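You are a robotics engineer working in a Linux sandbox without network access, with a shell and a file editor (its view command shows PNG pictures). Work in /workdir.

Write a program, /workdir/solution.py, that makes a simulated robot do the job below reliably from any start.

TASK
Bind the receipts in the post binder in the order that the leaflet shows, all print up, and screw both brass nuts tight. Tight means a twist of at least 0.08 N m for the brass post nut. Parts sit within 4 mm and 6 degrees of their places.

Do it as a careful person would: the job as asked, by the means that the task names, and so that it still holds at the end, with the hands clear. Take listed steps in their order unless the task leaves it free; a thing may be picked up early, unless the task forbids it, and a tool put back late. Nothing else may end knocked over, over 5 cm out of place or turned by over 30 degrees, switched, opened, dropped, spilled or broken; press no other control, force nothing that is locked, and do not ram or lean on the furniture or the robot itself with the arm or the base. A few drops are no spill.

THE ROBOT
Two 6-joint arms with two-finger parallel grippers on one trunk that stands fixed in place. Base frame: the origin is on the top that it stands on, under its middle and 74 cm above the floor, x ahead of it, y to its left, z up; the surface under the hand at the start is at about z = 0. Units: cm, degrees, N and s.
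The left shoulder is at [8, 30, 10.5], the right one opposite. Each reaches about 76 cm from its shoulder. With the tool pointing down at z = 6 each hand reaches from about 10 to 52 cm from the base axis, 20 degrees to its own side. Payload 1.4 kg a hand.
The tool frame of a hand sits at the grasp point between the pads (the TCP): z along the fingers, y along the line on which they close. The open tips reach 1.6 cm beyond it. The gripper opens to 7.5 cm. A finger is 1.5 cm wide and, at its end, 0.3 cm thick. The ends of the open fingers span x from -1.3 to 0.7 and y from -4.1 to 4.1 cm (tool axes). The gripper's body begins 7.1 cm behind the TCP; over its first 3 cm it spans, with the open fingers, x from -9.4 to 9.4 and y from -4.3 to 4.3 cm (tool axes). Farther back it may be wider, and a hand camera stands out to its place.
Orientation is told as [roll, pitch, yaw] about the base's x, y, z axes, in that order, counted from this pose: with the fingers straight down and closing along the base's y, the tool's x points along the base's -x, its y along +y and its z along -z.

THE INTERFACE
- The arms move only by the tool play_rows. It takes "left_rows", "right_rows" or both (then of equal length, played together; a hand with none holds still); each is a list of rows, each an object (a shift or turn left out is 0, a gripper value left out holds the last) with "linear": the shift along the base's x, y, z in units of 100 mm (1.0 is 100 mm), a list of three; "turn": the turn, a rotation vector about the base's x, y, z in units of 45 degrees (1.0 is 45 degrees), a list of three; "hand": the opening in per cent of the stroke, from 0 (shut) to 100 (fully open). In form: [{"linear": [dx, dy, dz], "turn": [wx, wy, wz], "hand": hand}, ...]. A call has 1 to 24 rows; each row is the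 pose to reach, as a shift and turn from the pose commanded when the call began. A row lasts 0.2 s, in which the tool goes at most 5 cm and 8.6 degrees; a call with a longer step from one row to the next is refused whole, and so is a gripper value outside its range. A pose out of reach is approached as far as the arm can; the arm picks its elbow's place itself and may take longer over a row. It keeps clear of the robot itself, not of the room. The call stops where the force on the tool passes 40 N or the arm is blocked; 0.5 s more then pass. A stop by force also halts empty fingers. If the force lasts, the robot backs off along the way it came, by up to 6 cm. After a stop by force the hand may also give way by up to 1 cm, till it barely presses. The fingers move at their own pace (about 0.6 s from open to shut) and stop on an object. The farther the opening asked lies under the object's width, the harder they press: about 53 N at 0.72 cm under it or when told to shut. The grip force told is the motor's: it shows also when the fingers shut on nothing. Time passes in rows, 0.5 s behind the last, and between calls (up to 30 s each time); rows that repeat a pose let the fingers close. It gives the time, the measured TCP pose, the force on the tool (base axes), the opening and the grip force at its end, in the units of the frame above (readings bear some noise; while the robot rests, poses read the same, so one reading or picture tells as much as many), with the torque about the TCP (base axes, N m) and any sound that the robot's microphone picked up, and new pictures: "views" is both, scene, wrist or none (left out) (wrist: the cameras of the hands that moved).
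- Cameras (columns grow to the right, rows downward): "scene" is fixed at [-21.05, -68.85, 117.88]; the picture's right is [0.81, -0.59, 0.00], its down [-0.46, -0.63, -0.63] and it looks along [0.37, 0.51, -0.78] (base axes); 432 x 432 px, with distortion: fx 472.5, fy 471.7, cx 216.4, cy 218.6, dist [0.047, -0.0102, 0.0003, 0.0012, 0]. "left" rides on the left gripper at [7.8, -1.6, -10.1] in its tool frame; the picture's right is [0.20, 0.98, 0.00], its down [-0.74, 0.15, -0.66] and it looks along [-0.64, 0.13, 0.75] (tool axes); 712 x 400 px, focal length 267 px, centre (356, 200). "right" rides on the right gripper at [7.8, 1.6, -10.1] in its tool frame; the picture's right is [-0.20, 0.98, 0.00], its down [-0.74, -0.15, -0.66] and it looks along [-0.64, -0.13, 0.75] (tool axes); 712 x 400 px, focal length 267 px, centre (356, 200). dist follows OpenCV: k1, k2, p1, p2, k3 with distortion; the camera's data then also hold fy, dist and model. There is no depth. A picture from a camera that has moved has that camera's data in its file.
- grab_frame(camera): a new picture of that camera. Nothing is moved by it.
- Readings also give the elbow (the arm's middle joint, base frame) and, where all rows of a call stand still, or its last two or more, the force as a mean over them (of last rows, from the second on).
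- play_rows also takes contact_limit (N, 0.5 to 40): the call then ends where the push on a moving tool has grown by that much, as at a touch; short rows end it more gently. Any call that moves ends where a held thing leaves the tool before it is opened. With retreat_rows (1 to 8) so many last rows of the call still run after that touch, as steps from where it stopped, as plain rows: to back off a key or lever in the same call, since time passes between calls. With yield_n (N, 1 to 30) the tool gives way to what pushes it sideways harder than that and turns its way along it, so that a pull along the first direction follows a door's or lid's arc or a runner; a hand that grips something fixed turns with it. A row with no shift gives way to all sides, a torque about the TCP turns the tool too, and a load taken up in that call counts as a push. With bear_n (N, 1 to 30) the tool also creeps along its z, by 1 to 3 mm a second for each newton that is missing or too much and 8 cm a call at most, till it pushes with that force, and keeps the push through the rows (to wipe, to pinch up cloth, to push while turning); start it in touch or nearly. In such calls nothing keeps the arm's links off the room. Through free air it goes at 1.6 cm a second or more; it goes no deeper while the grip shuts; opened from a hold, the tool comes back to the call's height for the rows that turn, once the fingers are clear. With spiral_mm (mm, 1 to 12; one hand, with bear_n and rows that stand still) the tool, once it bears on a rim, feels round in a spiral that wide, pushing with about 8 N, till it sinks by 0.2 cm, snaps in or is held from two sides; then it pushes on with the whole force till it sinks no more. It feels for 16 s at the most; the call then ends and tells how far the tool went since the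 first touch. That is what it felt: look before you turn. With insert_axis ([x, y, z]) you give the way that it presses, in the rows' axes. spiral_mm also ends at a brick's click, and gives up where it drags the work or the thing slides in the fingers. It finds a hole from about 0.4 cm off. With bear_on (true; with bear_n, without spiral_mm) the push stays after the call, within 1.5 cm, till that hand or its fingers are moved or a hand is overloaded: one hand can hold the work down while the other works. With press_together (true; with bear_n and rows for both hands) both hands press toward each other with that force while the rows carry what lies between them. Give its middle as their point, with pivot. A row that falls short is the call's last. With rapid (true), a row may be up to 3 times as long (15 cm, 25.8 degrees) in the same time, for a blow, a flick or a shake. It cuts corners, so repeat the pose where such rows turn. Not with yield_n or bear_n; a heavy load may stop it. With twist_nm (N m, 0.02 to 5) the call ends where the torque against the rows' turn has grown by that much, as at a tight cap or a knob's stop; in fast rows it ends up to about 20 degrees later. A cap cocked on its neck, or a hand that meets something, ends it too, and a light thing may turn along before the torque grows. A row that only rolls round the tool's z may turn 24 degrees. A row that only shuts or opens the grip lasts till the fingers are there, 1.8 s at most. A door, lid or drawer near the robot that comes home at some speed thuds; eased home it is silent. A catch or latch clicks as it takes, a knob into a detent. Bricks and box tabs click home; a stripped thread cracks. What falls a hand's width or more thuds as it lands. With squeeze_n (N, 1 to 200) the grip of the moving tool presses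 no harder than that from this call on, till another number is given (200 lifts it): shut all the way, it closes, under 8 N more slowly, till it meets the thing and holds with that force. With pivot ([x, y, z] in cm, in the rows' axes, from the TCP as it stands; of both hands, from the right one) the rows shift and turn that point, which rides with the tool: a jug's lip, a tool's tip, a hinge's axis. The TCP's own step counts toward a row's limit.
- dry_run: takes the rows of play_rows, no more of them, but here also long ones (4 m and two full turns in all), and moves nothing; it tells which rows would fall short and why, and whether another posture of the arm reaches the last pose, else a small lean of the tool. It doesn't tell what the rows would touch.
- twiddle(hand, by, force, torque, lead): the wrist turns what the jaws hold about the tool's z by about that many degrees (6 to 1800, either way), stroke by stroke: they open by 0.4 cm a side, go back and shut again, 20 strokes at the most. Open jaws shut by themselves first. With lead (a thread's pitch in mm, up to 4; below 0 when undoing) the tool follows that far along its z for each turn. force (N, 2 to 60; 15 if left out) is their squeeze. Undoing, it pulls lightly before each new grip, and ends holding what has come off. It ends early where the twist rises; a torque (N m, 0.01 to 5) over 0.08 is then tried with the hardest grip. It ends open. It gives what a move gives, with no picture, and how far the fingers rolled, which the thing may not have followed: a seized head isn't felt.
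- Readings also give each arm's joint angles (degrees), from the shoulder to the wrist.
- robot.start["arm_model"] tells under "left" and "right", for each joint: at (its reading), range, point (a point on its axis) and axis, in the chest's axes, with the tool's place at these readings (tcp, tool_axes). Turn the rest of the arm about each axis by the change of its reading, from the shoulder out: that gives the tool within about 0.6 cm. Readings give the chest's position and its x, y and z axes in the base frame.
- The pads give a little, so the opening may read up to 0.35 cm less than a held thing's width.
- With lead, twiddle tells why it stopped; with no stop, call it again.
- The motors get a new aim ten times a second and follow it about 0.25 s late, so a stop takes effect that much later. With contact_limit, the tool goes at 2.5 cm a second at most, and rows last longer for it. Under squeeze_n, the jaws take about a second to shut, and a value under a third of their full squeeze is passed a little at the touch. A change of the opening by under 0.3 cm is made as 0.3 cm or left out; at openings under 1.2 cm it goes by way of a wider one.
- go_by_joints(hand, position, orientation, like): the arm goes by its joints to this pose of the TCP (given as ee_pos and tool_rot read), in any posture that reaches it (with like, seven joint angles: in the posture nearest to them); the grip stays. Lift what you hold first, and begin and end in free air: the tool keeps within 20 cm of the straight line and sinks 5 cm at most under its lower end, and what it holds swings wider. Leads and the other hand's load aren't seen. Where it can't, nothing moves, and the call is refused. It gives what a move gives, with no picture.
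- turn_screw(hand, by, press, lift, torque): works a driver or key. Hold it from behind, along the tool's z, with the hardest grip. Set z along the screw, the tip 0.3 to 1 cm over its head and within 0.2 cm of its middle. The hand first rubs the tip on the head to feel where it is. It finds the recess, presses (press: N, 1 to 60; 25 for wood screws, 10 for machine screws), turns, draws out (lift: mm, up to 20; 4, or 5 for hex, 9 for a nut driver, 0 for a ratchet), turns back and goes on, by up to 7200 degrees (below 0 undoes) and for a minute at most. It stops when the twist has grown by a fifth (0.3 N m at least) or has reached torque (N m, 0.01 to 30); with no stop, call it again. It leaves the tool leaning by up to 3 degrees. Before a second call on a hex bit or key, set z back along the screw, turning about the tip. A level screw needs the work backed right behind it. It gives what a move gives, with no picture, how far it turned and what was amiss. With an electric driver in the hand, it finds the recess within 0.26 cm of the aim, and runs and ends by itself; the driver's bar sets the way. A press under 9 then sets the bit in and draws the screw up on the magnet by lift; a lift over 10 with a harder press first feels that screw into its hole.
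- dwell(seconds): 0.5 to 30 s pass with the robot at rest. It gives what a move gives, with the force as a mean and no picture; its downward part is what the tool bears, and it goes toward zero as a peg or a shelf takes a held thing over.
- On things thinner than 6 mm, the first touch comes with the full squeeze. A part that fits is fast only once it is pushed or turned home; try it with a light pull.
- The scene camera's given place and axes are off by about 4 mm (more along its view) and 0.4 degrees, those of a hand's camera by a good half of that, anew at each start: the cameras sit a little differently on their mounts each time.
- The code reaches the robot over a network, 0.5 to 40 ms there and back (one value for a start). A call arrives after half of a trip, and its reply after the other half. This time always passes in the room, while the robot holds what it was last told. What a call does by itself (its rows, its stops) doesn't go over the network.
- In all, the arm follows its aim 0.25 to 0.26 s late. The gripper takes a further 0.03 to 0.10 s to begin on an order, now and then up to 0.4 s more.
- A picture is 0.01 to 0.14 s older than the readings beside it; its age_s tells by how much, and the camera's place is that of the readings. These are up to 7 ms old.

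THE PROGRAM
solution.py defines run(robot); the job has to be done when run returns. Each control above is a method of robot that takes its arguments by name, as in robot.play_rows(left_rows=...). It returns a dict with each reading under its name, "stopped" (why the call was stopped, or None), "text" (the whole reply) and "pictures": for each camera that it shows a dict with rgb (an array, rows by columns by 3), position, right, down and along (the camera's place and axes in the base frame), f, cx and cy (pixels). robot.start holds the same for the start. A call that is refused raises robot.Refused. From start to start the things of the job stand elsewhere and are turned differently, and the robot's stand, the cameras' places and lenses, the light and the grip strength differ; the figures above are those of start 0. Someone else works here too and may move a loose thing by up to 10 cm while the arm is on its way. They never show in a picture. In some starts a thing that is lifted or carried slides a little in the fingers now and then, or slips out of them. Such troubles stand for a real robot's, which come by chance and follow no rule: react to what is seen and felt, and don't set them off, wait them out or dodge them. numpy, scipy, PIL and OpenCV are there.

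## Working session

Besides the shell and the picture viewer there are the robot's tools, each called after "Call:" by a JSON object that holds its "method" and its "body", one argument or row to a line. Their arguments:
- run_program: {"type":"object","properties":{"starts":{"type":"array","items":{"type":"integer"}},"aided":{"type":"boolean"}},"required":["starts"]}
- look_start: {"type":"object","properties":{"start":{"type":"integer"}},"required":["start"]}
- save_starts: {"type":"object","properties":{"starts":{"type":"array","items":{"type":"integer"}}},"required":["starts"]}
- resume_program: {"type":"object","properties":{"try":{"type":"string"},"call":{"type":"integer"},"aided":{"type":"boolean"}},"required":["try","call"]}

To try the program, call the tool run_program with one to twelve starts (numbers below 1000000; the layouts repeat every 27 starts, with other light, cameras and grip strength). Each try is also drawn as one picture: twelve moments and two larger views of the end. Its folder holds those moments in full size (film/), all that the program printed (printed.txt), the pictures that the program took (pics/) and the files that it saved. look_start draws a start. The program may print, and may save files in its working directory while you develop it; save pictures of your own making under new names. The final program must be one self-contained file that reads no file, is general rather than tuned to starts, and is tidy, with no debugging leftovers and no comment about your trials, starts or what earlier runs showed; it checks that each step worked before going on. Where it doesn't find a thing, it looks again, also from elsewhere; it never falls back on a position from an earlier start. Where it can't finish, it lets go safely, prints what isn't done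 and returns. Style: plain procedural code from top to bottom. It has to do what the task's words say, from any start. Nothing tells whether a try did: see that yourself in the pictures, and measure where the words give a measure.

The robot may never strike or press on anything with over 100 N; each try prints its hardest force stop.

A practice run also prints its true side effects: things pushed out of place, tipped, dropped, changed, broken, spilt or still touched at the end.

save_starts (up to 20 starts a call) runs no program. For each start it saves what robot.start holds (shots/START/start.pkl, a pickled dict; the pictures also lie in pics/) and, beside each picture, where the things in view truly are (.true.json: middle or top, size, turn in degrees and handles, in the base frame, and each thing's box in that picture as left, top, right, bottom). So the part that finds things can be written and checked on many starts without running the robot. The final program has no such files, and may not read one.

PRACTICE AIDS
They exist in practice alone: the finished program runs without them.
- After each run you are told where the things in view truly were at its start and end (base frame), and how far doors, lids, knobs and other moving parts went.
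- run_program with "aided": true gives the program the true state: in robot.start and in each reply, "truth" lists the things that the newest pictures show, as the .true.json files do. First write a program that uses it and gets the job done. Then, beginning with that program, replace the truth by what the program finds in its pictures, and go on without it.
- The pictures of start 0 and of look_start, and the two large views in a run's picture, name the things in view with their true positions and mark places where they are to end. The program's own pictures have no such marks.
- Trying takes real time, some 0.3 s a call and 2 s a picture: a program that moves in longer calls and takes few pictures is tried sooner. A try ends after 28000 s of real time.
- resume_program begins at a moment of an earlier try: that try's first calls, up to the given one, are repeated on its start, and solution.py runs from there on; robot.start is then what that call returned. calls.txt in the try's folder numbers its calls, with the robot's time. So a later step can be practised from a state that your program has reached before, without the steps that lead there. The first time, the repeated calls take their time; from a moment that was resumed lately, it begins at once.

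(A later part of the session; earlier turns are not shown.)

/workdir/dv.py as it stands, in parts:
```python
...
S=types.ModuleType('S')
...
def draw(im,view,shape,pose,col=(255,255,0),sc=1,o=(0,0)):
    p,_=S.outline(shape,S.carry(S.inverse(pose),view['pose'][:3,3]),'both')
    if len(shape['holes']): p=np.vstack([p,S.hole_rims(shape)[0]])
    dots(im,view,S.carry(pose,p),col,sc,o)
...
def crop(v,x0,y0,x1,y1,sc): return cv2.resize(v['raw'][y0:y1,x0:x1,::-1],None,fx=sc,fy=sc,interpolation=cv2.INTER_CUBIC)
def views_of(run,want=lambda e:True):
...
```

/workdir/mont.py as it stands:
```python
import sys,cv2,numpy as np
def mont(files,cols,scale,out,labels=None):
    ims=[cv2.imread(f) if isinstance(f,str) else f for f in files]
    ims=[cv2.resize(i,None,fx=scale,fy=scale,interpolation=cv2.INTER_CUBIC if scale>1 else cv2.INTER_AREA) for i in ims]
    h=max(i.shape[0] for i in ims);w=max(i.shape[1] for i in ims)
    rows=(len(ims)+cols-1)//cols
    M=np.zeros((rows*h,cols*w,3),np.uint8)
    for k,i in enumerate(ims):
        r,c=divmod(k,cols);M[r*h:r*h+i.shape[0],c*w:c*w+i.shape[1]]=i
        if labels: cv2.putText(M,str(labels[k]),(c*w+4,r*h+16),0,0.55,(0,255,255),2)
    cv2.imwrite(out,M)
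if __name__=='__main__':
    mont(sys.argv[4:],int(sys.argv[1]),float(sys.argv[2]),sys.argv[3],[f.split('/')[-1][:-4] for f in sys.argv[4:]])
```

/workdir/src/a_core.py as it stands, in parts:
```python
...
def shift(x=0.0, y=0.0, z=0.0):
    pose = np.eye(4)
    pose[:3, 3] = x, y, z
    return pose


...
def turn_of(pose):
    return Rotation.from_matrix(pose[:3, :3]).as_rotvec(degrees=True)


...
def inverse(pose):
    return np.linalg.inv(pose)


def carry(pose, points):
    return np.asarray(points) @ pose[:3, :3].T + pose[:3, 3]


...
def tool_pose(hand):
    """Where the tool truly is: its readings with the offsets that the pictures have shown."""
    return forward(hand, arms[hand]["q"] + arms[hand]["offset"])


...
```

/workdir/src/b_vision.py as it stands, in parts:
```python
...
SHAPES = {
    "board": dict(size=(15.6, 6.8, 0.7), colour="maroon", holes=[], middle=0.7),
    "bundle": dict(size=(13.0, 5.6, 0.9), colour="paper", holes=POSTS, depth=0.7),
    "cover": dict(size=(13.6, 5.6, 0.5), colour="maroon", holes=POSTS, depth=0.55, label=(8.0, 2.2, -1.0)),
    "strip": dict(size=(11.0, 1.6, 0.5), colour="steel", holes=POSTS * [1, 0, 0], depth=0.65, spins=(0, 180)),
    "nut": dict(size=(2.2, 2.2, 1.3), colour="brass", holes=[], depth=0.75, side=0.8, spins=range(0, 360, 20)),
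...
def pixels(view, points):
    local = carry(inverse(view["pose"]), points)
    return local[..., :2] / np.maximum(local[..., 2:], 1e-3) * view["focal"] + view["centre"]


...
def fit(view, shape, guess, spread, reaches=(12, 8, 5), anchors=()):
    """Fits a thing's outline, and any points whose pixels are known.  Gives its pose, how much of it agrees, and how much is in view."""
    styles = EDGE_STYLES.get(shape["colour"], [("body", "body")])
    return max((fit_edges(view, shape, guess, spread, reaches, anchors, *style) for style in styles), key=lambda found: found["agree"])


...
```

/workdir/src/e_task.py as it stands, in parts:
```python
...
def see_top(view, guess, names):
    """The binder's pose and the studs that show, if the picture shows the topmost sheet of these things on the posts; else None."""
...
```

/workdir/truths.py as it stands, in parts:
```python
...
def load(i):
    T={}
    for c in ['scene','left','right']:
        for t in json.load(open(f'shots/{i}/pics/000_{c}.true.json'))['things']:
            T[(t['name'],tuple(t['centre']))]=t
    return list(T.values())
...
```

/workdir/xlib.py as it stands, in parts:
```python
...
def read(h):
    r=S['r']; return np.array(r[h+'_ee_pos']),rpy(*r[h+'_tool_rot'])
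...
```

```bash
cd /workdir; for s in 86 57 60 78 71 63; do echo "== $s"; grep "TROUBLE\|!!" runs/031_start$s/notes.txt | grep -v "None \['stops" | sed 's/ [0-9]*s\]/]/; s/  */ /g' | cut -c1-170 | head -14; done
```

```text
== 86
[404] TROUBLE first nut the binder is not to be seen
[426] TROUBLE first nut the binder is not to be seen
[536] TROUBLE first nut it is not to be found
[622] TROUBLE first nut it is not to be found
[708] TROUBLE first nut it is not to be found
[794] TROUBLE first nut it is not to be found
[880] TROUBLE first nut it is not to be found
[912] TROUBLE first nut it is not to be seen on its post
[998] TROUBLE first nut it is not to be found
== 57
[418] !! play_rows stopped in row 6 (left hand): the force on the tool passed its limit at 40 N (the readings are from after the stop); the commanded pose is now the meas
[418] TROUBLE cover a move was stopped
[731] TROUBLE second nut it is not to be found
[819] TROUBLE second nut it is not to be found
[909] TROUBLE second nut it is not to be found
[999] TROUBLE second nut it is not to be found
[1083] TROUBLE second nut it is not to be found
[1173] TROUBLE second nut it is not to be found
[1257] TROUBLE second nut it is not to be found
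[1347] TROUBLE second nut it is not to be found
[1435] TROUBLE second nut it is not to be found
== 60
[73] TROUBLE green card the binder is not to be seen
[120] TROUBLE green card the holes do not find the studs
[144] TROUBLE green card the binder is not to be seen
[163] TROUBLE green card it went down beside the posts
[208] TROUBLE green card the holes do not find the studs
[427] TROUBLE blue bundle it went down beside the posts
[642] TROUBLE first nut the binder is not to be seen
[664] TROUBLE first nut the binder is not to be seen
[777] TROUBLE first nut it is not to be found
[866] !! play_rows None ["left hand out of reach, approached as far as the arm can: row 1 (row 1: the arm can't take that pose from this posture; short by 0.0 cm and 3.0 
[932] TROUBLE second nut the holes do not find the studs
== 78
[292] TROUBLE red bundle another grip is needed
[414] TROUBLE strip it went down beside the posts
[655] TROUBLE second nut the holes do not find the studs
[676] !! play_rows None ["left hand out of reach, approached as far as the arm can: row 7 (row 7: the arm would meet the robot's body; short by 0.7 cm and 1.0 degrees)"]
[676] TROUBLE second nut a move was stopped
[690] TROUBLE second nut the fingers do not get down beside it
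== 71
[83] TROUBLE green card the holes do not find the studs
[142] TROUBLE orange card the fingers do not get down beside it
[289] TROUBLE red bundle the fingers do not get down beside it
[300] TROUBLE red bundle the fingers do not get down beside it
[308] TROUBLE red bundle another grip is needed
[319] TROUBLE red bundle the fingers do not get down beside it
[446] !! play_rows stopped in row 1 (left hand): the force on the tool passed its limit at 40 N (the readings are from after the stop); the commanded pose is now the meas
[446] TROUBLE cover a move was stopped
== 63
[298] TROUBLE yellow card another grip is needed
```

```bash
cd /workdir; ./nt 031_start86 360 440 70 | grep -v "stud " | sed 's/T\[32.*t0 z\[0.0, 8.3\]//' | cut -c1-150
```

```text
[362] dip [ 0.04 -0.08] exp [-0.04 -0.08] gap 0.68 sunk 1.02 F [-5.0, 1.5, -2.4] T [-0.13, -0.06, -0.02] w 1.52 g 50.2
[363] press strip 1.2 1.33
[364] press strip 2.5 1.45
[365] held strip ag 0.88 seen 0.63 d [-0.1 -0.03 0.38] [-0.07 -3.07 0.28] T[34.1, 28.0] y90.0 t6 z[7.3, 8.0] 
[366] lowered [-0.08 -0.04 0.03] F [6.3, -2.2, 1.7] T [-0.11, 0.14, -0.14] w 1.52 g 50.0
[369] top cover ag 0.95 seen 0.49 d [-0.06 -0.16 -0.02] [-0.38 -0.64 -0.55] 
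[369] studs [ 1.13 -0.85 -0.82 -0.16] [-0.07 -0.01 0.05 -0.68]
[369] top strip ag 0.85 seen 1.00 d [0.05 0.11 0.03] [ 0.09 -0.41 1.19] T[34.1, 28.0] y90.0 t0 z[7.4, 7.9] 
[373] == relay first nut right straight lean 0 along -0 [26. -0.42 1.3 ] [ 0. 0. 60.] from [ 51.63 -14.17 1.3 ] [ 0. 0. -0.] 0
[376] close first nut [-1.07 0.21 0. ] [0. 0. 0.] N[61.0, 2.0, 0.7] y165.0 t0 z[0.0, 1.3] N[51.4, -14.3, 0.7] y-101.0 t0 z[0.0, 1.3]
[379] gripped [-0.09 -0.19 -0.18] F [-7.6, -4.5, 1.6] T [0.11, 0.06, 0.09] w 2.07 g 50.0
[381] held first nut ag 1.00 seen 0.47 d [-0.01 0.16 0.04] [0.19 1.4 0. ] N[61.0, 2.0, 0.7] y165.0 t0 z[0.0, 1.3] N[51.6, -14.2, 5.4] y-101.0 t1 z[4.8
[385] == plan first nut left straight lean 0 along -0 [-4. 1.7 8.45] [ -0. 0. 100.] from [26. -0.42 1.3 ] [ 0. 0. 60.]
[389] top cover ag 1.00 seen 0.58 d [-0.07 -0.06 -0.14] [0.26 0.55 1.25] 
[389] studs [-0.06 0.87 -2.76 2.05] [0.06 0.01 0.18 0.65]
[389] top strip ag 0.35 seen 1.00 d [-0.17 0.14 0.11] [ 0.05 -0.3 1.51] T[34.1, 28.0] y90.0 t0 z[7.4, 7.9] 
[391] top cover ag 0.99 seen 0.67 d [ 0.2 -0.25 0.11] [ 0.4 -0.29 0.97] 
[394] top cover ag 1.00 seen 0.58 d [-0.1 -0.04 -0.14] [-0.03 0.26 0.1 ] 
[394] studs [-0.3 1.32 -2.74 1.66] [0.06 0.02 0.17 0.32]
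[394] top strip ag 0.23 seen 1.00 d [-0.18 -0.07 0.02] [-0.07 0.44 0.16] T[34.1, 28.0] y90.0 t0 z[7.4, 7.9] 
[396] top cover ag 0.99 seen 0.67 d [ 0.12 -0.4 0.11] [ 0.2 -0.31 0.96] 
[399] top cover ag 1.00 seen 0.59 d [ 0.02 -0.06 -0.15] [0. 0.32 0.15] 
[399] studs [-0.06 1.34 -2.74 2.11] [0.05 0.02 0.19 0.5 ]
[399] top strip ag 0.18 seen 1.00 d [-0.16 -0.08 0.03] [-0.06 0.43 0.02] T[34.1, 28.0] y90.0 t0 z[7.4, 7.9] 
[401] top cover ag 0.99 seen 0.67 d [ 0.15 -0.49 0.07] [ 0.11 -0.47 0.91] 
[404] top cover ag 1.00 seen 0.57 d [ 0.01 -0.05 -0.14] [-0.14 0.39 0.19] 
[404] TROUBLE first nut the binder is not to be seen
[408] == plan first nut left straight lean 8 along -0 [-4. 1.7 8.45] [ -0. 0. 100.] from [26. -0.42 1.3 ] [ 0. 0. 60.]
[411] top cover ag 0.99 seen 0.53 d [-0.06 -0.02 -0.12] [0.51 0.48 1.16] 
[411] studs [-0.53 -0.12] [ 0.03 0. -0. -0. ]
[411] top strip ag 0.12 seen 1.00 d [-0.03 -0.03 0. ] [-0.09 0.12 -0.19] T[34.1, 28.0] y90.0 t0 z[7.4, 7.9] 
[413] top cover ag 0.99 seen 0.67 d [ 0.2 -0.23 0.01] [ 0.14 -0.22 1.18] 
[416] top cover ag 1.00 seen 0.56 d [-0.14 0.02 -0.04] [0.19 0.31 0. ] 
[416] studs [-0.3 1.12] [-0.01 0.07 0.01 -0. ]
[416] top strip ag 0.10 seen 1.00 d [-0.04 0.05 0.01] [-0.02 0.51 -0.35] T[34.1, 28.0] y90.0 t0 z[7.4, 7.9] 
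[418] top cover ag 0.99 seen 0.67 d [ 0.23 -0.25 0.02] [-0.75 -0.3 1.29] 
[421] top cover ag 1.00 seen 0.56 d [-0.15 0.03 -0.01] [0.47 0.25 0.1 ] 
[421] studs [-0.02 0.11] [-0. 0.01 0. -0. ]
[421] top strip ag 0.10 seen 1.00 d [-0.04 -0.01 0.02] [-0.07 0.07 -0.04] T[34.1, 28.0] y90.0 t0 z[7.4, 7.9] 
```

```bash
cd /workdir; for r in runs/031_* runs/029_*; do n=$(grep -m1 "== plan strip" $r/notes.txt | sed 's/\[\([0-9]*\).*/\1/'); [ -n "$n" ] && { echo "== $r"; awk -v lo=$n '{n=substr($1,2)+0; if(n>=lo) print}' $r/notes.txt | sed '/== .* nut/q' | grep "plan\| dip\|press\|held\|lowered\|top strip\|TROU" | sed 's/ [0-9]*s\]/]/; s/  */ /g; s/F \[.*//; s/T\[32.*t0 z\[0.0, 8.3\]//; s/seen 0... //' | cut -c1-125 | tail -n +1 | grep -v "z\[[1-5]\.\|z\[1[01]" | head -12; }; done | head -110
```

```text
== runs/031_start57
[446] == plan strip left straight lean 0 along -0 [-0. 1.7 6.5] [-0. -0. -0.] from [42.19 4.58 1.8 ] [ 0. 0. 71.76]
[462] held strip ag 0.69 d [-0.13 -0.05 0.24] [-1.61 2.05 -0.18] T[34.1, 8.0] y90.0 t2 z[9.9, 10.8] 
[464] dip [ 0.12 -0.2 ] exp [ 0.11 -0.13] gap 0.56 sunk -0.06 
[466] held strip ag 0.77 d [ 0.12 0. -0.05] [-0.58 0.31 -0.08] T[34.3, 7.8] y90.0 t3 z[9.1, 9.9] 
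[470] dip [ 0.04 -0.12] exp [ 0.11 -0.13] gap 0.55 sunk 0.92 
[471] press strip 1.2 1.08
[472] press strip 2.5 1.35
[473] held strip ag 0.90 d [0.06 0.04 0.03] [-1.31 0.59 0.23] T[34.1, 8.0] y90.0 t5 z[6.6, 8.0] 
[474] lowered [ 0.03 -0.1 0.36] 
[477] top strip ag 1.00 seen 1.00 d [ 0.04 0.02 -0.05] [0.2 0.09 0.26] T[34.1, 8.1] y90.0 t0 z[6.6, 7.1] 
[477] == plan first nut right straight lean 24 along -1 [-4. 1.7 8.45] [ -0. 0. 140.] from [ 56.98 -21.16 1.3 ] [0. 0. 0.]
== runs/031_start60
[582] == plan strip left straight lean 0 along -0 [0. 1.7 6.5] [ 0. -0. -0.] from [41.71 14.6 1.8 ] [ 0. 0. 107.65]
[599] dip [-0.04 0.02] exp [ 0.04 -0. ] gap 0.55 sunk 0.19 
[601] held strip ag 0.71 d [ 0. 0.03 -0.02] [-0.03 -0.46 0.36] T[34.2, 18.1] y-90.0 t4 z[9.8, 10.7] 
[604] dip [ 0.11 -0.01] exp [ 0.04 -0. ] gap 0.53 sunk 0.17 
[606] held strip ag 0.72 d [ 0. 0. -0.01] [ 0.08 -0.17 -0.09] T[34.3, 18.1] y-90.0 t5 z[9.6, 10.6] 
[609] dip [-0.04 -0.01] exp [ 0.04 -0. ] gap 0.58 sunk 0.21 
[611] held strip ag 0.65 d [-0.01 -0.02 0.04] [-0.02 -0.31 -0.23] T[34.1, 18.1] y-90.0 t5 z[9.8, 10.8] 
[613] dip [0.14 0.02] exp [ 0.04 -0. ] gap 0.67 sunk 0.11 
[615] held strip ag 0.73 d [-0. 0. -0.04] [-0.4 -0.76 -0.27] T[34.3, 18.1] y-90.0 t5 z[9.7, 10.9] 
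[617] dip [ 0.02 -0.16] exp [ 0.04 -0. ] gap 0.61 sunk 0.86 
[618] press strip 1.2 1.0
[619] press strip 2.5 1.43
== runs/031_start63
[427] == plan strip left straight lean 16 along -1 [0. 1.7 6.5] [0. 0. 0.] from [46.25 2.34 1.8 ] [ 0. 0. 87.43]
[446] dip [ 0.01 -0.08] exp [-0.04 -0.12] gap 0.68 sunk 0.86 
[447] press strip 1.2 1.36
[448] press strip 2.5 1.53
[449] held strip ag 0.83 d [ 0.07 0.04 -0.1 ] [ 0.25 -2.19 -0.14] T[34.2, 8.1] y-90.0 t3 z[6.8, 7.6] 
[450] lowered [-0.01 -0.16 -0.1 ] 
[453] top strip ag 0.99 seen 1.00 d [ 0.03 0.04 -0.15] [ 0.72 -0.45 0.53] T[34.1, 8.1] y-90.0 t0 z[6.6, 7.1] 
[453] == plan first nut left straight lean 0 along -0 [-4. 1.7 8.45] [ 0. 0. 60.] from [39.32 3.03 1.3 ] [ 0. 0. -0.]
== runs/031_start71
[477] == plan strip left straight lean 0 along -0 [0. 1.7 6.5] [ -0. -0. 180.] from [43.24 42.2 1.8 ] [ 0. 0. 84.81]
[495] dip [ 0.07 -0.05] exp [ 0.06 -0. ] gap 0.37 sunk 0.17 
[497] held strip ag 0.73 d [ 0.13 0.02 -0.23] [-0.73 -2.26 -0.3 ] T[34.4, 38.1] y-89.0 t3 z[9.6, 10.4] 
[499] dip [0.04 0.01] exp [ 0.06 -0. ] gap 0.50 sunk 0.39 
[501] held strip ag 0.75 d [-0.04 -0.01 0.02] [ 0.32 -2.78 0.02] T[34.3, 38.0] y-88.0 t2 z[9.7, 10.5] 
[503] dip [0.06 0.14] exp [ 0.06 -0. ] gap 0.60 sunk 1.01 
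[504] press strip 1.2 1.27
[505] press strip 2.5 1.35
[506] held strip ag 0.76 d [-0.1 0. 0.32] [ 1.27 -3.5 0.49] T[34.2, 38.2] y-89.0 t5 z[7.3, 7.9] 
[507] lowered [-0.11 0.17 0.19] 
[510] top strip ag 0.70 seen 1.00 d [-0.08 -0.09 0.12] [ 0.53 -0.13 0.5 ] T[34.2, 38.2] y-89.0 t0 z[7.4, 7.9] 
[510] == plan first nut left straight lean 0 along -0 [-4. 1.7 8.45] [ 0. -0. 120.] from [41.6 11.57 1.3 ] [0. 0. 0.]
== runs/031_start78
[395] == plan strip left straight lean 8 along -0 [0. 1.7 6.5] [ 0. -0. -0.] from [48.77 9.73 1.8 ] [ 0. 0. 98.95]
[409] held strip ag 0.87 d [ 0.04 -0.01 -0.03] [-1.7 0.26 -0.31] T[34.0, 8.0] y-90.0 t2 z[9.8, 10.6] 
[411] dip [ 0.05 -0.15] exp [ 0.03 -0.13] gap 0.59 sunk 1.02 
[412] press strip 1.2 1.29
[413] press strip 2.5 1.42
[414] held strip ag 0.78 d [ 0.53 0.07 -0.42] [ 0.43 -2.49 -0.02] T[34.1, 8.0] y-90.0 t5 z[6.6, 8.0] 
[414] TROUBLE strip it went down beside the posts
[421] == plan strip left straight lean 16 along -1 [0. 1.7 6.5] [ 0. -0. -0.] from [49.51 9.49 1.8 ] [ 0. 0. -83.79]
[437] held strip ag 0.88 d [ 0.05 -0.04 -0.05] [ 1.01 -0.04 -0.19] T[34.1, 8.2] y-90.0 t2 z[9.9, 10.6] 
[441] dip [ 0.04 -0.13] exp [ 0.03 -0.13] gap 0.64 sunk 0.94 
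[442] press strip 1.2 1.59
[443] held strip ag 0.65 d [ 0.08 0. -0.01] [ 1.31 0.29 -0.55] T[34.1, 8.1] y-90.0 t5 z[6.6, 7.5] 
== runs/031_start81
[447] == plan strip right straight lean 16 along -1 [0. 1.7 6.5] [ 0. 0. 180.] from [47.96 -1.99 1.8 ] [ 0. 0. 63.83]
[464] held strip ag 0.80 d [-0.11 0.04 0.13] [ 0.8 0.81 -0.41] T[34.0, 2.9] y-90.0 t3 z[9.4, 10.4] 
[467] dip [ 0.03 -0.03] exp [0.02 0.03] gap 0.64 sunk 0.04 
[469] held strip ag 0.93 d [ 0.04 -0.02 -0.03] [ 0.23 -0.97 0.15] T[34.2, 3.0] y-90.0 t1 z[8.7, 9.3] 
[471] dip [-0. 0.04] exp [0.02 0.03] gap 0.47 sunk 0.82 
[472] press strip 1.2 0.94
[473] press strip 2.5 1.08
[474] held strip ag 0.66 d [ 0. -0. 0.01] [-0.06 -2.4 0.06] T[34.2, 3.1] y-90.0 t1 z[7.4, 7.9] 
[475] lowered [0.03 0.16 0.25] 
[478] top strip ag 0.98 seen 1.00 d [-0.06 0.06 -0.12] [ 0.69 0.08 -0.27] T[34.1, 3.1] y-90.0 t0 z[6.6, 7.1] 
[478] == plan first nut right straight lean -10 along 0 [-4. 1.7 8.45] [ -0. 0. -100.] from [ 36.59 -26.16 1.3 ] [ 0. 0. -0.]
== runs/031_start86
[338] == plan strip left straight lean 0 along -0 [-0. 1.7 6.5] [-0. -0. 0.] from [39.27 31.09 1.8 ] [ 0. 0. 91.66]
[357] dip [-0.08 -0.09] exp [-0.04 -0.08] gap 0.49 sunk 0.40 
[362] dip [ 0.04 -0.08] exp [-0.04 -0.08] gap 0.68 sunk 1.02 
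[363] press strip 1.2 1.33
[364] press strip 2.5 1.45
[365] held strip ag 0.88 d [-0.1 -0.03 0.38] [-0.07 -3.07 0.28] T[34.1, 28.0] y90.0 t6 z[7.3, 8.0] 
[366] lowered [-0.08 -0.04 0.03] 
[369] top strip ag 0.85 seen 1.00 d [0.05 0.11 0.03] [ 0.09 -0.41 1.19] T[34.1, 28.0] y90.0 t0 z[7.4, 7.9] 
== runs/029_start59
[1238] == plan strip left straight lean 0 along -0 [0. 1.7 6.5] [ 0. -0. -0.] from [39.57 31.35 1.8 ] [ 0. 0. 90.69]
[1256] TROUBLE strip the binder is not to be seen
[1260] == plan strip left straight lean 8 along -0 [0. 1.7 6.5] [ 0. -0. -0.] from [39.57 31.35 1.8 ] [ 0. 0. 90.69]
[1278] TROUBLE strip the binder is not to be seen
[1282] == plan strip left straight lean -10 along 0 [0. 1.7 6.5] [ -0. -0. 180.] from [39.57 31.35 1.8 ] [ 0. 0. 90.69]
[1298] dip [-0.1 0.01] exp [-0.05 -0.06] gap 0.39 sunk 0.93 
[1299] press strip 1.2 1.28
[1300] press strip 2.5 1.35
[1301] press strip 4.0 1.48
[1302] held strip ag 0.88 d [-0.02 0.01 -0.04] [ 0.88 -5.08 -0.25] T[33.2, 27.7] y-90.0 t12 z[6.6, 8.2] 
[1303] lowered [-0.11 0.05 0.03] 
[1306] top strip ag 0.78 seen 1.00 d [-0.02 -0.01 -0.02] [ 0.02 -0.15 -1.37] T[33.2, 27.7] y-92.0 t0 z[6.6, 7.1] T[33.5, 26.7
== runs/029_start61
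[485] == plan strip left straight lean 0 along -0 [-0. 1.7 6.5] [ 0. -0. 0.] from [45.52 23.01 1.8 ] [ 0. 0. 124.43]
[501] dip [-0.01 -0.13] exp [ 0.07 -0.15] gap 0.71 sunk 1.03 
[502] press strip 1.2 1.16
[503] press strip 2.5 1.25
[504] press strip 4.0 1.34
[505] held strip ag 0.69 d [-0.03 0.02 -0.01] [ 0.24 -2.42 0.43] T[34.1, 18.0] y-91.0 t6 z[6.6, 8.2] 
[506] lowered [-0.03 -0.02 -0.23] 
[509] top strip ag 0.94 seen 1.00 d [ 0.1 0.08 -0.09] [ 0.33 0.3 -0.15] T[34.1, 18.0] y-90.0 t0 z[6.6, 7.1] 
[509] == plan first nut left straight lean -10 along 0 [-4. 1.7 8.45] [ -0. 0. -40.] from [46.6 -3.42 1.3 ] [0. 0. 0.]
```

```bash
cd /workdir; f() { ./nt $1 $2 $3 200 260 | grep -v "stud \|studs" | sed 's/T\[3[23].*t0 z\[0.0, 8.3\]//; s/F \[\([^]]*\)\] T \[[^]]*\]/F[\1]/' | cut -c1-${5:-175} | head -$4; }; f 031_start57 612 680 26; echo; f 031_start86 427 470 20
```

```text
[614] top first nut ag 0.67 seen 1.00 d [-0.01 0.09 -0.12] [-0.43 0.11 0. ] N[34.2, 12.0, 8.0] y160.0 t0 z[7.4, 8.7] N[22.2, -31.1, 0.7] y-83.0 t0 z[0.0, 1.3] 
[616] stroke 3 z 8.59 at 1 of 10 F[2.1, -0.6, 1.5] w 2.07 g 24.7 
[618] == plan second nut right straight lean -10 along 0 [4. 1.7 8.45] [ 0. 0. -100.] from [ 20.39 -30.99 1.3 ] [ 0. 0. -0.]
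[623] top cover ag 1.00 seen 0.47 d [ 0.39 0.25 -0.11] [0.96 1.07 0.53] 
[623] top strip ag 0.63 seen 0.85 d [-0.08 -0.14 -0.02] [0.04 0.06 0.31] T[34.1, 8.0] y89.0 t0 z[6.6, 7.1] 
[623] top first nut ag 0.90 seen 0.89 d [-0.11 -0.04 8.03] [ 0.13 -0.21 0. ] N[34.2, 12.0, 8.0] y160.0 t0 z[7.4, 8.7] N[22.2, -31.1, 0.7] y-83.0 t0 z[0.0, 1.3] 
[627] close second nut [-0.1 -0.11 0. ] [0. 0. 0.] N[34.2, 12.0, 8.0] y160.0 t0 z[7.4, 8.7] N[22.2, -31.1, 0.7] y-83.0 t0 z[0.0, 1.3]
[629] gripped [ 0.02 -0.13 -0.04] F[-1.0, -1.0, 4.3] w 1.93 g 60.4
[631] held second nut ag 0.71 seen 0.46 d [ 0.01 -0.06 -0.23] [ 0.23 0.27 -0. ] N[34.2, 12.0, 8.0] y160.0 t0 z[7.4, 8.7] N[21.9, -31.0, 5.3] y-80.0 t1 z[4.6, 6.0] 
[634] held second nut ag 0.90 seen 0.46 d [ 0.08 0. -0.14] [0.13 0.59 0. ] N[34.2, 12.0, 8.0] y160.0 t0 z[7.4, 8.7] N[33.7, 3.7, 10.7] y147.0 t1 z[10.0, 11.3] 
[639] dip [-0.15 -0.24] exp [0.03 0.01] gap -0.16 sunk 0.32 F[-0.5, 3.0, 8.9] w 1.93 g 59.5
[640] held second nut ag 0.90 seen 0.46 d [ 0.03 -0.03 -0.08] [ 0.01 0.54 -0. ] N[34.2, 12.0, 8.0] y160.0 t0 z[7.4, 8.7] N[34.1, 3.7, 8.9] y147.0 t2 z[8.2, 9.6] 
[640] lowered [-0.19 -0.23 0.16] F[-0.5, 3.0, 8.9] w 1.93 g 59.5
[643] top cover ag 0.97 seen 0.50 d [ 0.09 0.12 -0.06] [-0.07 0.59 -0.19] 
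[643] top strip ag 0.66 seen 0.87 d [-0.1 -0.1 -0.02] [0.07 0.08 0.08] T[34.1, 8.0] y89.0 t0 z[6.6, 7.1] 
[643] top second nut ag 0.39 seen 1.00 d [ 0.05 -0.02 8.85] [-0.04 -0.02 -0. ] N[34.2, 12.0, 8.0] y160.0 t0 z[7.4, 8.7] N[40.7, -1.4, 1.0] y-4.0 t90 z[-0.4, 2.5] 
[648] top cover ag 0.97 seen 0.38 d [ 0.21 0.06 -0.04] [-0.63 -0.5 -0.76] 
[648] top strip ag 0.76 seen 1.00 d [-0.04 -0.05 0.09] [-0.27 0.39 0.65] T[34.1, 8.0] y89.0 t0 z[6.6, 7.1] 
[648] top second nut ag 0.26 seen 1.00 d [-0.09 0.01 8.19] [-0.07 -0.08 -0. ] N[34.2, 12.0, 8.0] y160.0 t0 z[7.4, 8.7] N[40.7, -1.4, 1.0] y-4.0 t90 z[-0.4, 2.5] 
[650] top cover ag 0.74 seen 0.61 d [-0.29 -0.16 -0.02] [-0.51 0.2 0.7 ] 
[653] top cover ag 0.51 seen 0.37 d [ 0.02 0.15 -0.14] [-0.25 0.07 0.04] 
[653] top cover ag 0.29 seen 0.39 d [ 0.04 -0.28 -0.1 ] [-0.12 -0.25 0.54] 
[655] top cover ag 0.62 seen 0.67 d [-0.17 0.1 -0. ] [-0.57 -0.73 0.58] 
[655] top cover ag 0.89 seen 0.69 d [-0.21 1.45 -0.02] [ 0.56 -1.21 0.38] 
[658] top cover ag 0.96 seen 0.39 d [ 0.11 0.11 -0.03] [-0.3 0.41 0.19] 
[658] top strip ag 0.78 seen 1.00 d [-0.04 -0.04 0.08] [-0.13 0.53 0.58] T[34.1, 8.0] y89.0 t0 z[6.6, 7.1] 

[430] == plan first nut left straight lean -10 along 0 [-4. 1.7 8.45] [ 0. -0. -160.] from [26. -0.42 1.3 ] [ 0. 0. 60.]
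[433] top cover ag 0.96 seen 0.53 d [ 0.02 -0.09 -0.15] [0.84 0.85 0.85] 
[433] top strip ag 0.92 seen 0.89 d [-0.11 -0.15 0.12] [-0.03 0.49 0.21] T[34.1, 28.0] y90.0 t0 z[7.4, 7.9] 
[437] close first nut [-0.46 0.32 0. ] [0. 0. 0.] N[61.0, 2.0, 0.7] y165.0 t0 z[0.0, 1.3] N[27.2, -0.3, 0.7] y-161.0 t0 z[0.0, 1.3]
[439] gripped [-0.03 0.01 -0.02] F[0.6, -1.9, 3.9] w 2.07 g 50.2
[441] held first nut ag 1.00 seen 0.48 d [0.03 0.03 0.12] [-0.36 0.91 -0. ] N[61.0, 2.0, 0.7] y165.0 t0 z[0.0, 1.3] N[27.1, -0.4, 4.7] y-161.0 t1 z[4.0, 5.3] 
[444] held first nut ag 0.92 seen 0.52 d [-0.02 -0.01 0.06] [0.11 0.78 0. ] N[61.0, 2.0, 0.7] y165.0 t0 z[0.0, 1.3] N[34.1, 31.7, 11.4] y66.0 t2 z[10.7, 12.1] 
[449] dip [-0.04 -0.16] exp [-0.01 -0.08] gap 0.56 sunk 0.30 F[-5.0, -1.6, 2.9] w 2.07 g 50.2
[450] held first nut ag 1.00 seen 0.48 d [-0.03 -0.01 0.07] [-0.11 0.21 -0. ] N[61.0, 2.0, 0.7] y165.0 t0 z[0.0, 1.3] N[34.1, 31.7, 8.9] y67.0 t2 z[8.2, 9.6] 
[450] lowered [-0.04 -0.2 0.32] F[-5.0, -1.6, 2.9] w 2.07 g 50.2
[453] top cover ag 0.95 seen 0.53 d [-0.12 -0.02 0.04] [ 0.49 -0.05 -0.03] 
[453] top strip ag 0.81 seen 0.89 d [-0.15 -0.12 0.14] [0.03 0.53 0.22] T[34.1, 28.0] y90.0 t0 z[7.4, 7.9] 
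[453] top first nut ag 0.43 seen 1.00 d [ 0.11 -0.12 8.2 ] [-0.11 -0.04 0. ] N[61.0, 2.0, 0.7] y165.0 t0 z[0.0, 1.3] N[34.1, 31.1, 8.7] y57.0 t43 z[7.3, 10.2] 
[456] top cover ag 0.93 seen 0.59 d [-0.04 -0.01 -0.05] [-0.14 -0.25 0.09] 
[456] top strip ag 0.79 seen 0.87 d [-0.15 -0.11 0.16] [0.1 0.48 0.11] T[34.1, 28.0] y90.0 t0 z[7.4, 7.9] 
[456] top first nut ag 0.37 seen 1.00 d [ 0.07 -0.05 8.63] [-0.07 -0.05 -0. ] N[61.0, 2.0, 0.7] y165.0 t0 z[0.0, 1.3] N[34.1, 31.1, 8.7] y57.0 t43 z[7.3, 10.2] 
[458] top cover ag 0.98 seen 0.67 d [-0.13 -0.01 0.03] [-0.02 -0.24 -0.07] 
[461] top cover ag 0.94 seen 0.58 d [ 0.05 0.01 -0.08] [ 0.03 -0.06 0.14] 
[461] top strip ag 0.79 seen 0.87 d [-0.17 -0.09 0.17] [0.15 0.49 0.03] T[34.1, 28.0] y90.0 t0 z[7.4, 7.9] 
[461] top first nut ag 0.39 seen 1.00 d [-0.04 -0.13 8.15] [ 0.06 -0.13 -0. ] N[61.0, 2.0, 0.7] y165.0 t0 z[0.0, 1.3] N[34.1, 31.1, 8.7] y57.0 t43 z[7.3, 10.2] 
```

```bash
cd /workdir; cat > t56.py <<'E'
import pickle,glob,sys,re,numpy as np
for d in sorted(glob.glob('runs/031*')+glob.glob('runs/029*')):
    L=pickle.load(open(d+'/log.pkl','rb'));T=open(d+'/notes.txt').read()
    for m in re.finditer(r'\[(\d+) \d+s\] dip (\[.*?\]) exp (\[.*?\]) gap (\S+) sunk (\S+) F (\[.*?\]) T .*? w (\S+)',T):
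        if float(m[7])<1.8: continue
        n=int(m[1]);e=[e for e in L if e['n']>n]
        if not e: continue
        e=e[0];b=e['truth']['binder back board'];N=[t for t in e['truth']['nuts'] if t['centre'][2]>8.3]
        a=np.radians(b['yaw']);R=np.array([[np.cos(a),-np.sin(a)],[np.sin(a),np.cos(a)]]);posts=[R@[x,1.7]+b['centre'][:2] for x in(-4.7,3.3)]
        off=[min((np.array(t['centre'][:2])-p for p in posts),key=np.linalg.norm).round(1) for t in N]
        print(d[-7:],n,e['hand'][0],m[2],'exp',m[3],'gap',m[4],'sunk',m[5],'Fz',m[6].split(',')[-1][:-1],'| +%d'%(e['n']-n),[t['foot_top_z'][0] for t in N],*off)
E
python3 t56.py | sed 's/  */ /g' | cut -c1-150
```

```text
start59 1333 l [-0.06 -0.06] exp [-0.07 -0.03] gap 0.53 sunk 0.92 Fz -0.6 | +1 []
start61 525 l [ 0.02 -0.2 ] exp [ 0.04 -0.14] gap 0.62 sunk 0.57 Fz 2.0 | +1 [7.8] [ 0.1 -0.1]
start61 2303 l [ 0.04 -0.21] exp [ 0.04 -0.16] gap 0.57 sunk 0.13 Fz 3.4 | +2 [9.3] [ 0. -0.3]
start61 2307 l [ 0.01 -0.11] exp [ 0.04 -0.16] gap 0.59 sunk 0.54 Fz 2.7 | +1 [7.8] [ 0. -0.1]
start57 496 r [0. 0.07] exp [0.04 0.04] gap 0.69 sunk -0.07 Fz -0.3 | +2 [8.3] [0.2 0.2]
start57 501 r [ 0. -0.04] exp [0.04 0.04] gap 0.33 sunk 0.37 Fz -0.5 | +1 [7.8] [ 0. -0.1]
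start57 639 r [-0.15 -0.24] exp [0.03 0.01] gap -0.16 sunk 0.32 Fz 8.9 | +1 [8.2] [ 0.1 -0.4]
start60 690 l [ 0.05 -0.01] exp [ 0.03 -0.06] gap 0.59 sunk 0.73 Fz 1.0 | +1 [7.9] [ 0.1 -0.1]
start60 901 r [ 0.03 -0.01] exp [0.04 0.06] gap 0.70 sunk -0.08 Fz -1.1 | +2 [8.3] [0.2 0.1]
start60 906 r [0.06 0.08] exp [0.04 0.06] gap 0.49 sunk -0.16 Fz -0.9 | +2 [8.3] [0.4 0.4]
start60 912 r [0.05 0.23] exp [0.04 0.06] gap 0.68 sunk 0.11 Fz -0.8 | +2 [7.9] [0.5 0.6]
start60 916 r [-0.03 0.07] exp [0.04 0.06] gap 0.70 sunk -0.14 Fz 3.0 | +2 [8.3] [0.3 0.4]
start60 923 r [0.07 0.13] exp [0.04 0.06] gap 0.78 sunk 0.26 Fz 1.0 | +2 [8.0] [0.6 0.7]
start60 927 r [ 0.19 -0.08] exp [0.04 0.06] gap 0.59 sunk 0.23 Fz 2.3 | +2 [8.6] [0.7 0.4]
start60 931 r [-0.08 -0.06] exp [0.04 0.06] gap 0.61 sunk -0.06 Fz 0.4 | +10 []
start60 970 l [0.02 0. ] exp [ 0.04 -0.04] gap 0.39 sunk 0.45 Fz 2.4 | +1 [7.8] [-0.1 -0.1]
start63 469 l [-0.01 -0.19] exp [-0.02 -0.11] gap 0.63 sunk 0.05 Fz 3.8 | +2 [9.1] [ 0. -0.3]
start63 476 l [0.01 0. ] exp [-0.02 -0.11] gap 0.74 sunk 0.43 Fz 0.3 | +1 [7.8] [ 0. -0.1]
start63 592 r [-0.03 0.01] exp [0.02 0.06] gap 0.65 sunk 0.54 Fz 0.1 | +1 [7.8] [-0. -0.1]
start71 527 l [0.08 0.14] exp [0.06 0.05] gap 0.69 sunk 0.61 Fz 3.9 | +1 [7.9] [ 0.1 -0.1]
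start71 707 l [0.05 0.03] exp [0.07 0.08] gap 0.68 sunk 0.70 Fz -0.2 | +1 [7.8] [-0.1 -0. ]
start78 485 l [ 0.07 -0.16] exp [ 0.03 -0.13] gap 0.57 sunk 0.59 Fz -0.4 | +1 [7.8] [ 0. -0.1]
start78 625 r [0.04 0.14] exp [0.06 0.06] gap 0.59 sunk 0.15 Fz 1.6 | +2 [8.9] [ 0.2 -0.1]
start78 632 r [0.12 0.02] exp [0.06 0.06] gap 0.60 sunk 0.19 Fz 2.4 | +2 [8.8] [ 0.3 -0.2]
start78 637 r [-0.04 -0.02] exp [0.06 0.06] gap 0.60 sunk 0.17 Fz 0.5 | +2 [8.6] [ 0.2 -0.2]
start78 642 r [ 0.08 -0.03] exp [0.06 0.06] gap 0.55 sunk 0.18 Fz 1.1 | +2 [8.8] [ 0.3 -0.2]
start78 646 r [0.07 0.17] exp [0.06 0.06] gap 0.41 sunk 0.12 Fz 3.0 | +2 [8.7] [ 0.3 -0. ]
start78 650 r [-0.1 -0.02] exp [0.06 0.06] gap 0.38 sunk 0.16 Fz 0.9 | +2 [8.5] [ 0.1 -0.2]
start78 654 l [0.25 0.2 ] exp [0.06 0.06] gap 0.55 sunk 0.13 Fz 0.4 | +13 []
start78 718 r [-0.02 0.05] exp [0.06 0.06] gap 0.56 sunk 0.51 Fz 3.6 | +1 [7.8] [ 0. -0.]
start81 494 r [-0.04 0.05] exp [0.01 0.03] gap 0.43 sunk 0.34 Fz 0.8 | +1 [7.8] [ 0. -0.1]
start86 449 l [-0.04 -0.16] exp [-0.01 -0.08] gap 0.56 sunk 0.30 Fz 2.9 | +1 [8.2] [ 0. -0.3]
```

```bash
cd /workdir; cat t34.py; ./nt 031_start78 600 626 30 | sed 's/N\[.*//; s/T\[3.*//' | cut -c1-130;  ./nt 031_start60 880 902 30 | sed 's/N\[.*//; s/T\[3.*//' | cut -c1-130
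```

```text
from dv import *
out=[];S.note=lambda tag,name,*a: out.append((tag,name,a));ims=[]
for arg in sys.argv[1:]:
    run,n=arg.split(':');run=run if '_' in run else '018_start'+run
    for v in views_of(run,lambda e:e['n']==int(n)):
        e=v['log'];names=list(e['bound'])
        if e['tag']=='bind': names=(S.STACK+S.NUTS)[:len(names)+1]
        guess=e['binder'] if e['binder'] is not None else e['things']['board'];out.clear();p0=v['pose'].copy()
        b,studs=S.see_top(v,guess,names);tg,top,(f,exp)=[o for o in out if o[0]=='top'][0]
        o=np.array([170,0]);im=crop(v,170,0,540,300,1.4);draw(im,v,dict(S.shape_of(top)),f['pose'],(0,255,255),1.4,o)
        d=S.inverse(exp)@p0@S.inverse(v['pose'])@f['pose'];print(arg,top,'%.2f'%f['agree'],d[:3,3],S.turn_of(d),np.sqrt(np.diag(f['covariance'])))
        for m,at in studs: cv2.drawMarker(im,tuple(np.int32((at-o+.5)*1.4)),(0,255,0),0,9)
        cv2.putText(im,arg[-7:],(2,12),0,.5,(255,0,0));ims.append(im)
mont(ims,3,1,'v/a.png')
[601] == plan second nut right straight lean -10 along 0 [4. 1.7 8.45] [ -0. -0. -100.] from [ 17.35 -20.9 1.3 ] [ 0. 0. -0.]
[606] stud [ 0.25 -2. ] 0.63
[606] top cover ag 0.94 seen 0.49 d [ 0.01 0.3 -0.19] [ 1.11 1.32 -2.13] 
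[606] studs [ 0.49 -2.21] [ 0.07 0.12 -0.01 0.01]
[606] top strip ag 0.67 seen 0.89 d [-0.07 -0.23 -0.01] [-0.02 -0.05 0.14] 
[606] top first nut ag 0.87 seen 1.00 d [-0.02 -0.11 8.19] [ 0.4 -0.42 0. ] 
[610] close second nut None 
[616] close second nut [0.29 0.16 0. ] [ 0. 0. -0.] 
[618] gripped [-0.09 -0.05 0.03] F [1.2, -0.8, 3.8] T [0.14, 0.02, 0.06] w 2.07 g 50.7
[620] held second nut ag 0.96 seen 0.52 d [ 0.17 -0.02 -0.22] [ 0.42 1.49 -0. ] 
[622] held second nut ag 0.88 seen 0.52 d [-0. 0.01 0.02] [ 0.39 0.67 -0. ] 
[625] dip [0.04 0.14] exp [0.06 0.06] gap 0.59 sunk 0.15 F [-3.2, -7.7, 1.6] T [0.09, 0.09, 0.01] w 2.07 g 50.6
[880] == plan second nut right straight lean 24 along -1 [4. 1.7 8.45] [ -0. 0. 140.] from [ 58.95 -15.55 1.3 ] [0. 0. 0.]
[883] stud [-1.5 -0.5] 0.61
[883] top cover ag 0.96 seen 0.59 d [-1.04 -0.03 0.25] [ 1.16 0.64 -1.43] 
[886] stud [-1.25 -0.25] 0.54
[886] top cover ag 1.00 seen 0.64 d [ 0. -0.15 -0.12] [-0.21 0.11 0.04] 
[886] studs [-1.3 -0.36] [ 0.07 0.02 -0.01 -0. ]
[886] top strip ag 0.90 seen 0.85 d [-0.07 -0.03 -0.05] [-0.53 -0.06 -0.13] 
[886] top first nut ag 0.81 seen 0.54 d [-0.01 -0.01 8.01] [-0.11 0.06 0. ] 
[889] close second nut [-0.77 -0.32 0. ] [ 0. 0. -0.] 
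[893] gripped [-0.02 0.14 -0.15] F [-2.0, -1.8, 1.3] T [0.06, 0.07, 0.08] w 2.0 g 58.6
[895] held second nut ag 0.70 seen 0.43 d [ 0.03 0.05 -0.38] [0.42 0.74 0. ] 
[897] held second nut ag 0.70 seen 0.43 d [-0.32 0.09 0.18] [ 0.16 0.77 -0. ] 
[901] dip [ 0.03 -0.01] exp [0.04 0.06] gap 0.70 sunk -0.08 F [-5.9, -10.7, -1.1] T [0.05, 0.05, 0.02] w 2.0 g 58.0
```

```bash
cd /workdir; cat > t57.py <<'E'
from dv import *
# held nut crops with fit
ims=[]
for arg in sys.argv[1:]:
    run,ns=arg.split(':');ns=[int(x) for x in ns.split(',')]
    for v in views_of('031_start'+run,lambda e:e['n'] in ns):
        e=v['log'];h=v['hand'];exp=S.tool_pose(h)@e['grasped']
        fits=[S.fit(v,S.SHAPES['nut'],exp@S.shift(x=s),[0.3,0.3,0.3,2,2,.1]) for s in(0,-.3,.3)];f=max(fits,key=lambda f:f['agree'])
        print(run,e['n'],'%.2f'%f['agree'],(S.inverse(S.tool_pose(h))@f['pose'])[:3,3],S.turn_of(S.inverse(S.tool_pose(h))@f['pose']@S.DOWN)[:2],'w',e['width'])
        im=crop(v,305,120,405,220,4);draw(im,v,S.SHAPES['nut'],f['pose'],sc=4,o=(305,120));cv2.putText(im,'%s %d'%(run,e['n']),(2,12),0,.5,(255,0,0));ims.append(im)
mont(ims,4,1,'v/a.png')
E
python3 t57.py 78:622,715 60:895,897 57:634,492 86:444 63:589
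```

```text
78 622 0.88 [-0.37 -0.06  1.04] [-1.11 -8.11] w 2.07
78 715 0.75 [-0.17 -0.02  0.92] [ -0.18 -22.1 ] w 2.03
60 895 0.70 [-0.41 -0.08  1.12] [-0.62 24.61] w 2.0
60 897 0.70 [-0.2   0.01  0.82] [-0.78 25.38] w 2.0
57 492 0.70 [-0.2   0.02  0.67] [-0.09 24.5 ] w 1.93
57 634 0.91 [-0.08  0.01  1.14] [-1.13 -9.37] w 1.93
86 444 0.92 [-0.05  0.05  0.67] [ 0.61 -8.45] w 2.07
63 589 0.91 [-0.32 -0.03  1.18] [-0.74 -7.79] w 1.96
```

View /workdir/v/a.png

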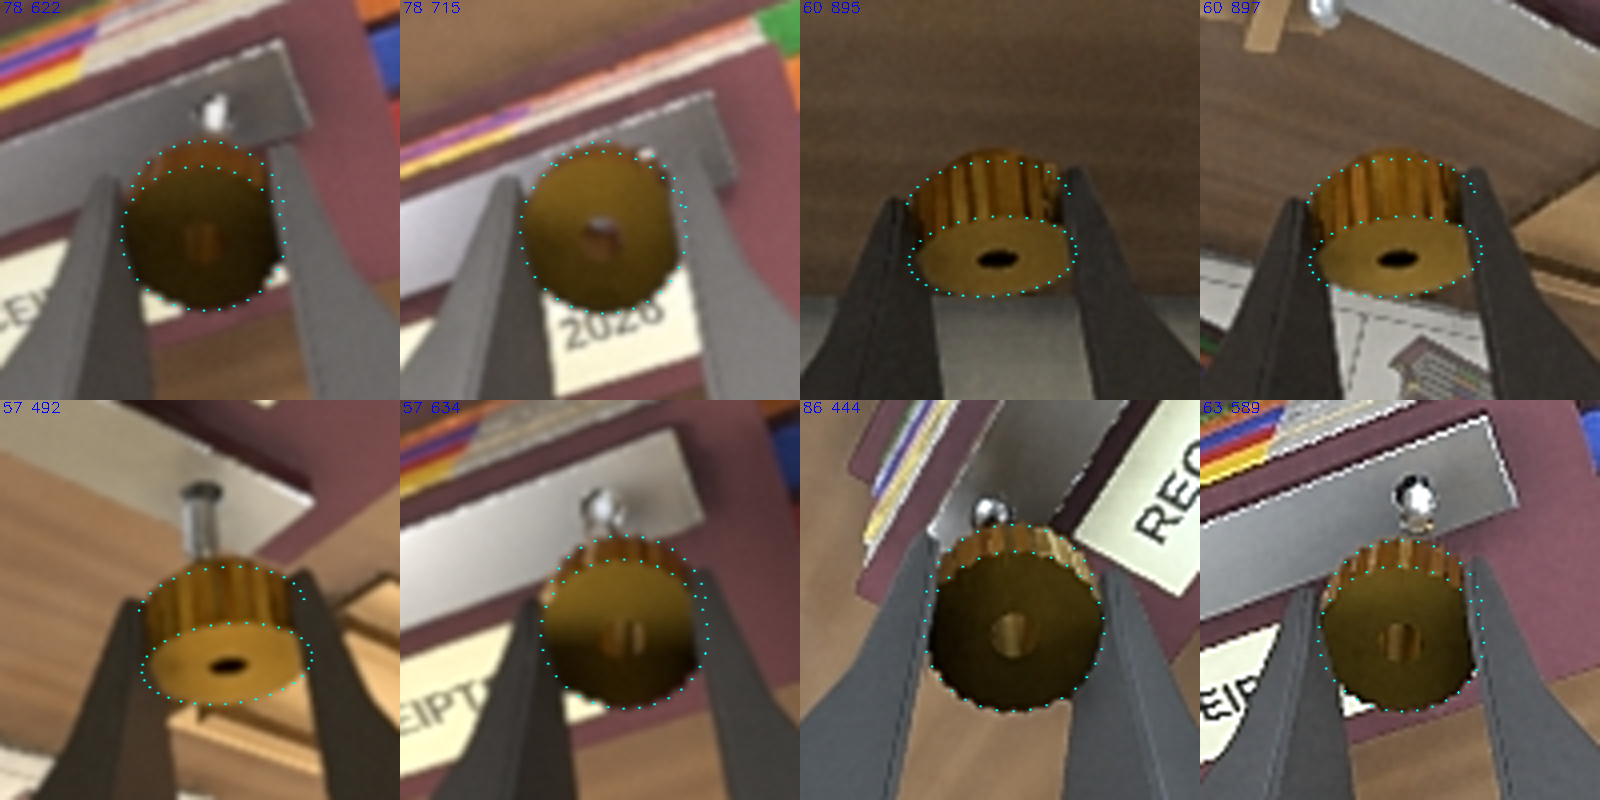

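```bash
cd /workdir; cat > t58.py <<'E'
from dv import *
# binder overlay with strip, studs, nuts
ims=[];out=[];S.note=lambda tag,name,*a: out.append((tag,name,a))
for arg in sys.argv[1:]:
    run,ns=arg.split(':');ns=[int(x) for x in ns.split(',')];run=run if '_' in run else '031_start'+run
    for v in views_of(run,lambda e:e['n'] in ns):
        e=v['log'];names=list(e['bound']);out.clear()
        if e['tag']=='bind': names=(S.STACK+S.NUTS)[:len(names)+1]
        guess=e['binder'] if e['binder'] is not None else e['things']['board']
        b,studs=S.see_top(v,guess,names)
        if b is None: print(arg,'none');b=guess
        u=S.pixels(v,S.carry(b,[[0,0,7]]))[0];o=np.int32(np.clip(u-[130,110],0,[452,180]));sc=2.4
        im=crop(v,o[0],o[1],o[0]+260,o[1]+220,sc)
        draw(im,v,S.SHAPES['cover'],b@S.shift(z=6),(0,255,255),sc,o);draw(im,v,dict(S.SHAPES['strip'],holes=[]),b@S.shift(0,1.7,6.5),(255,255,0),sc,o)
        for m,at in studs: cv2.drawMarker(im,tuple(np.int32((at-o+.5)*sc)),(0,0,255),0,7)
        cv2.putText(im,'%s %d'%(run[-3:],e['n']),(2,12),0,.5,(255,0,0));ims.append(im)
mont(ims,3,1,'v/a.png')
E
python3 t58.py 78:606 60:886 57:623 86:369,389,433
```

```text
(no output)
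```

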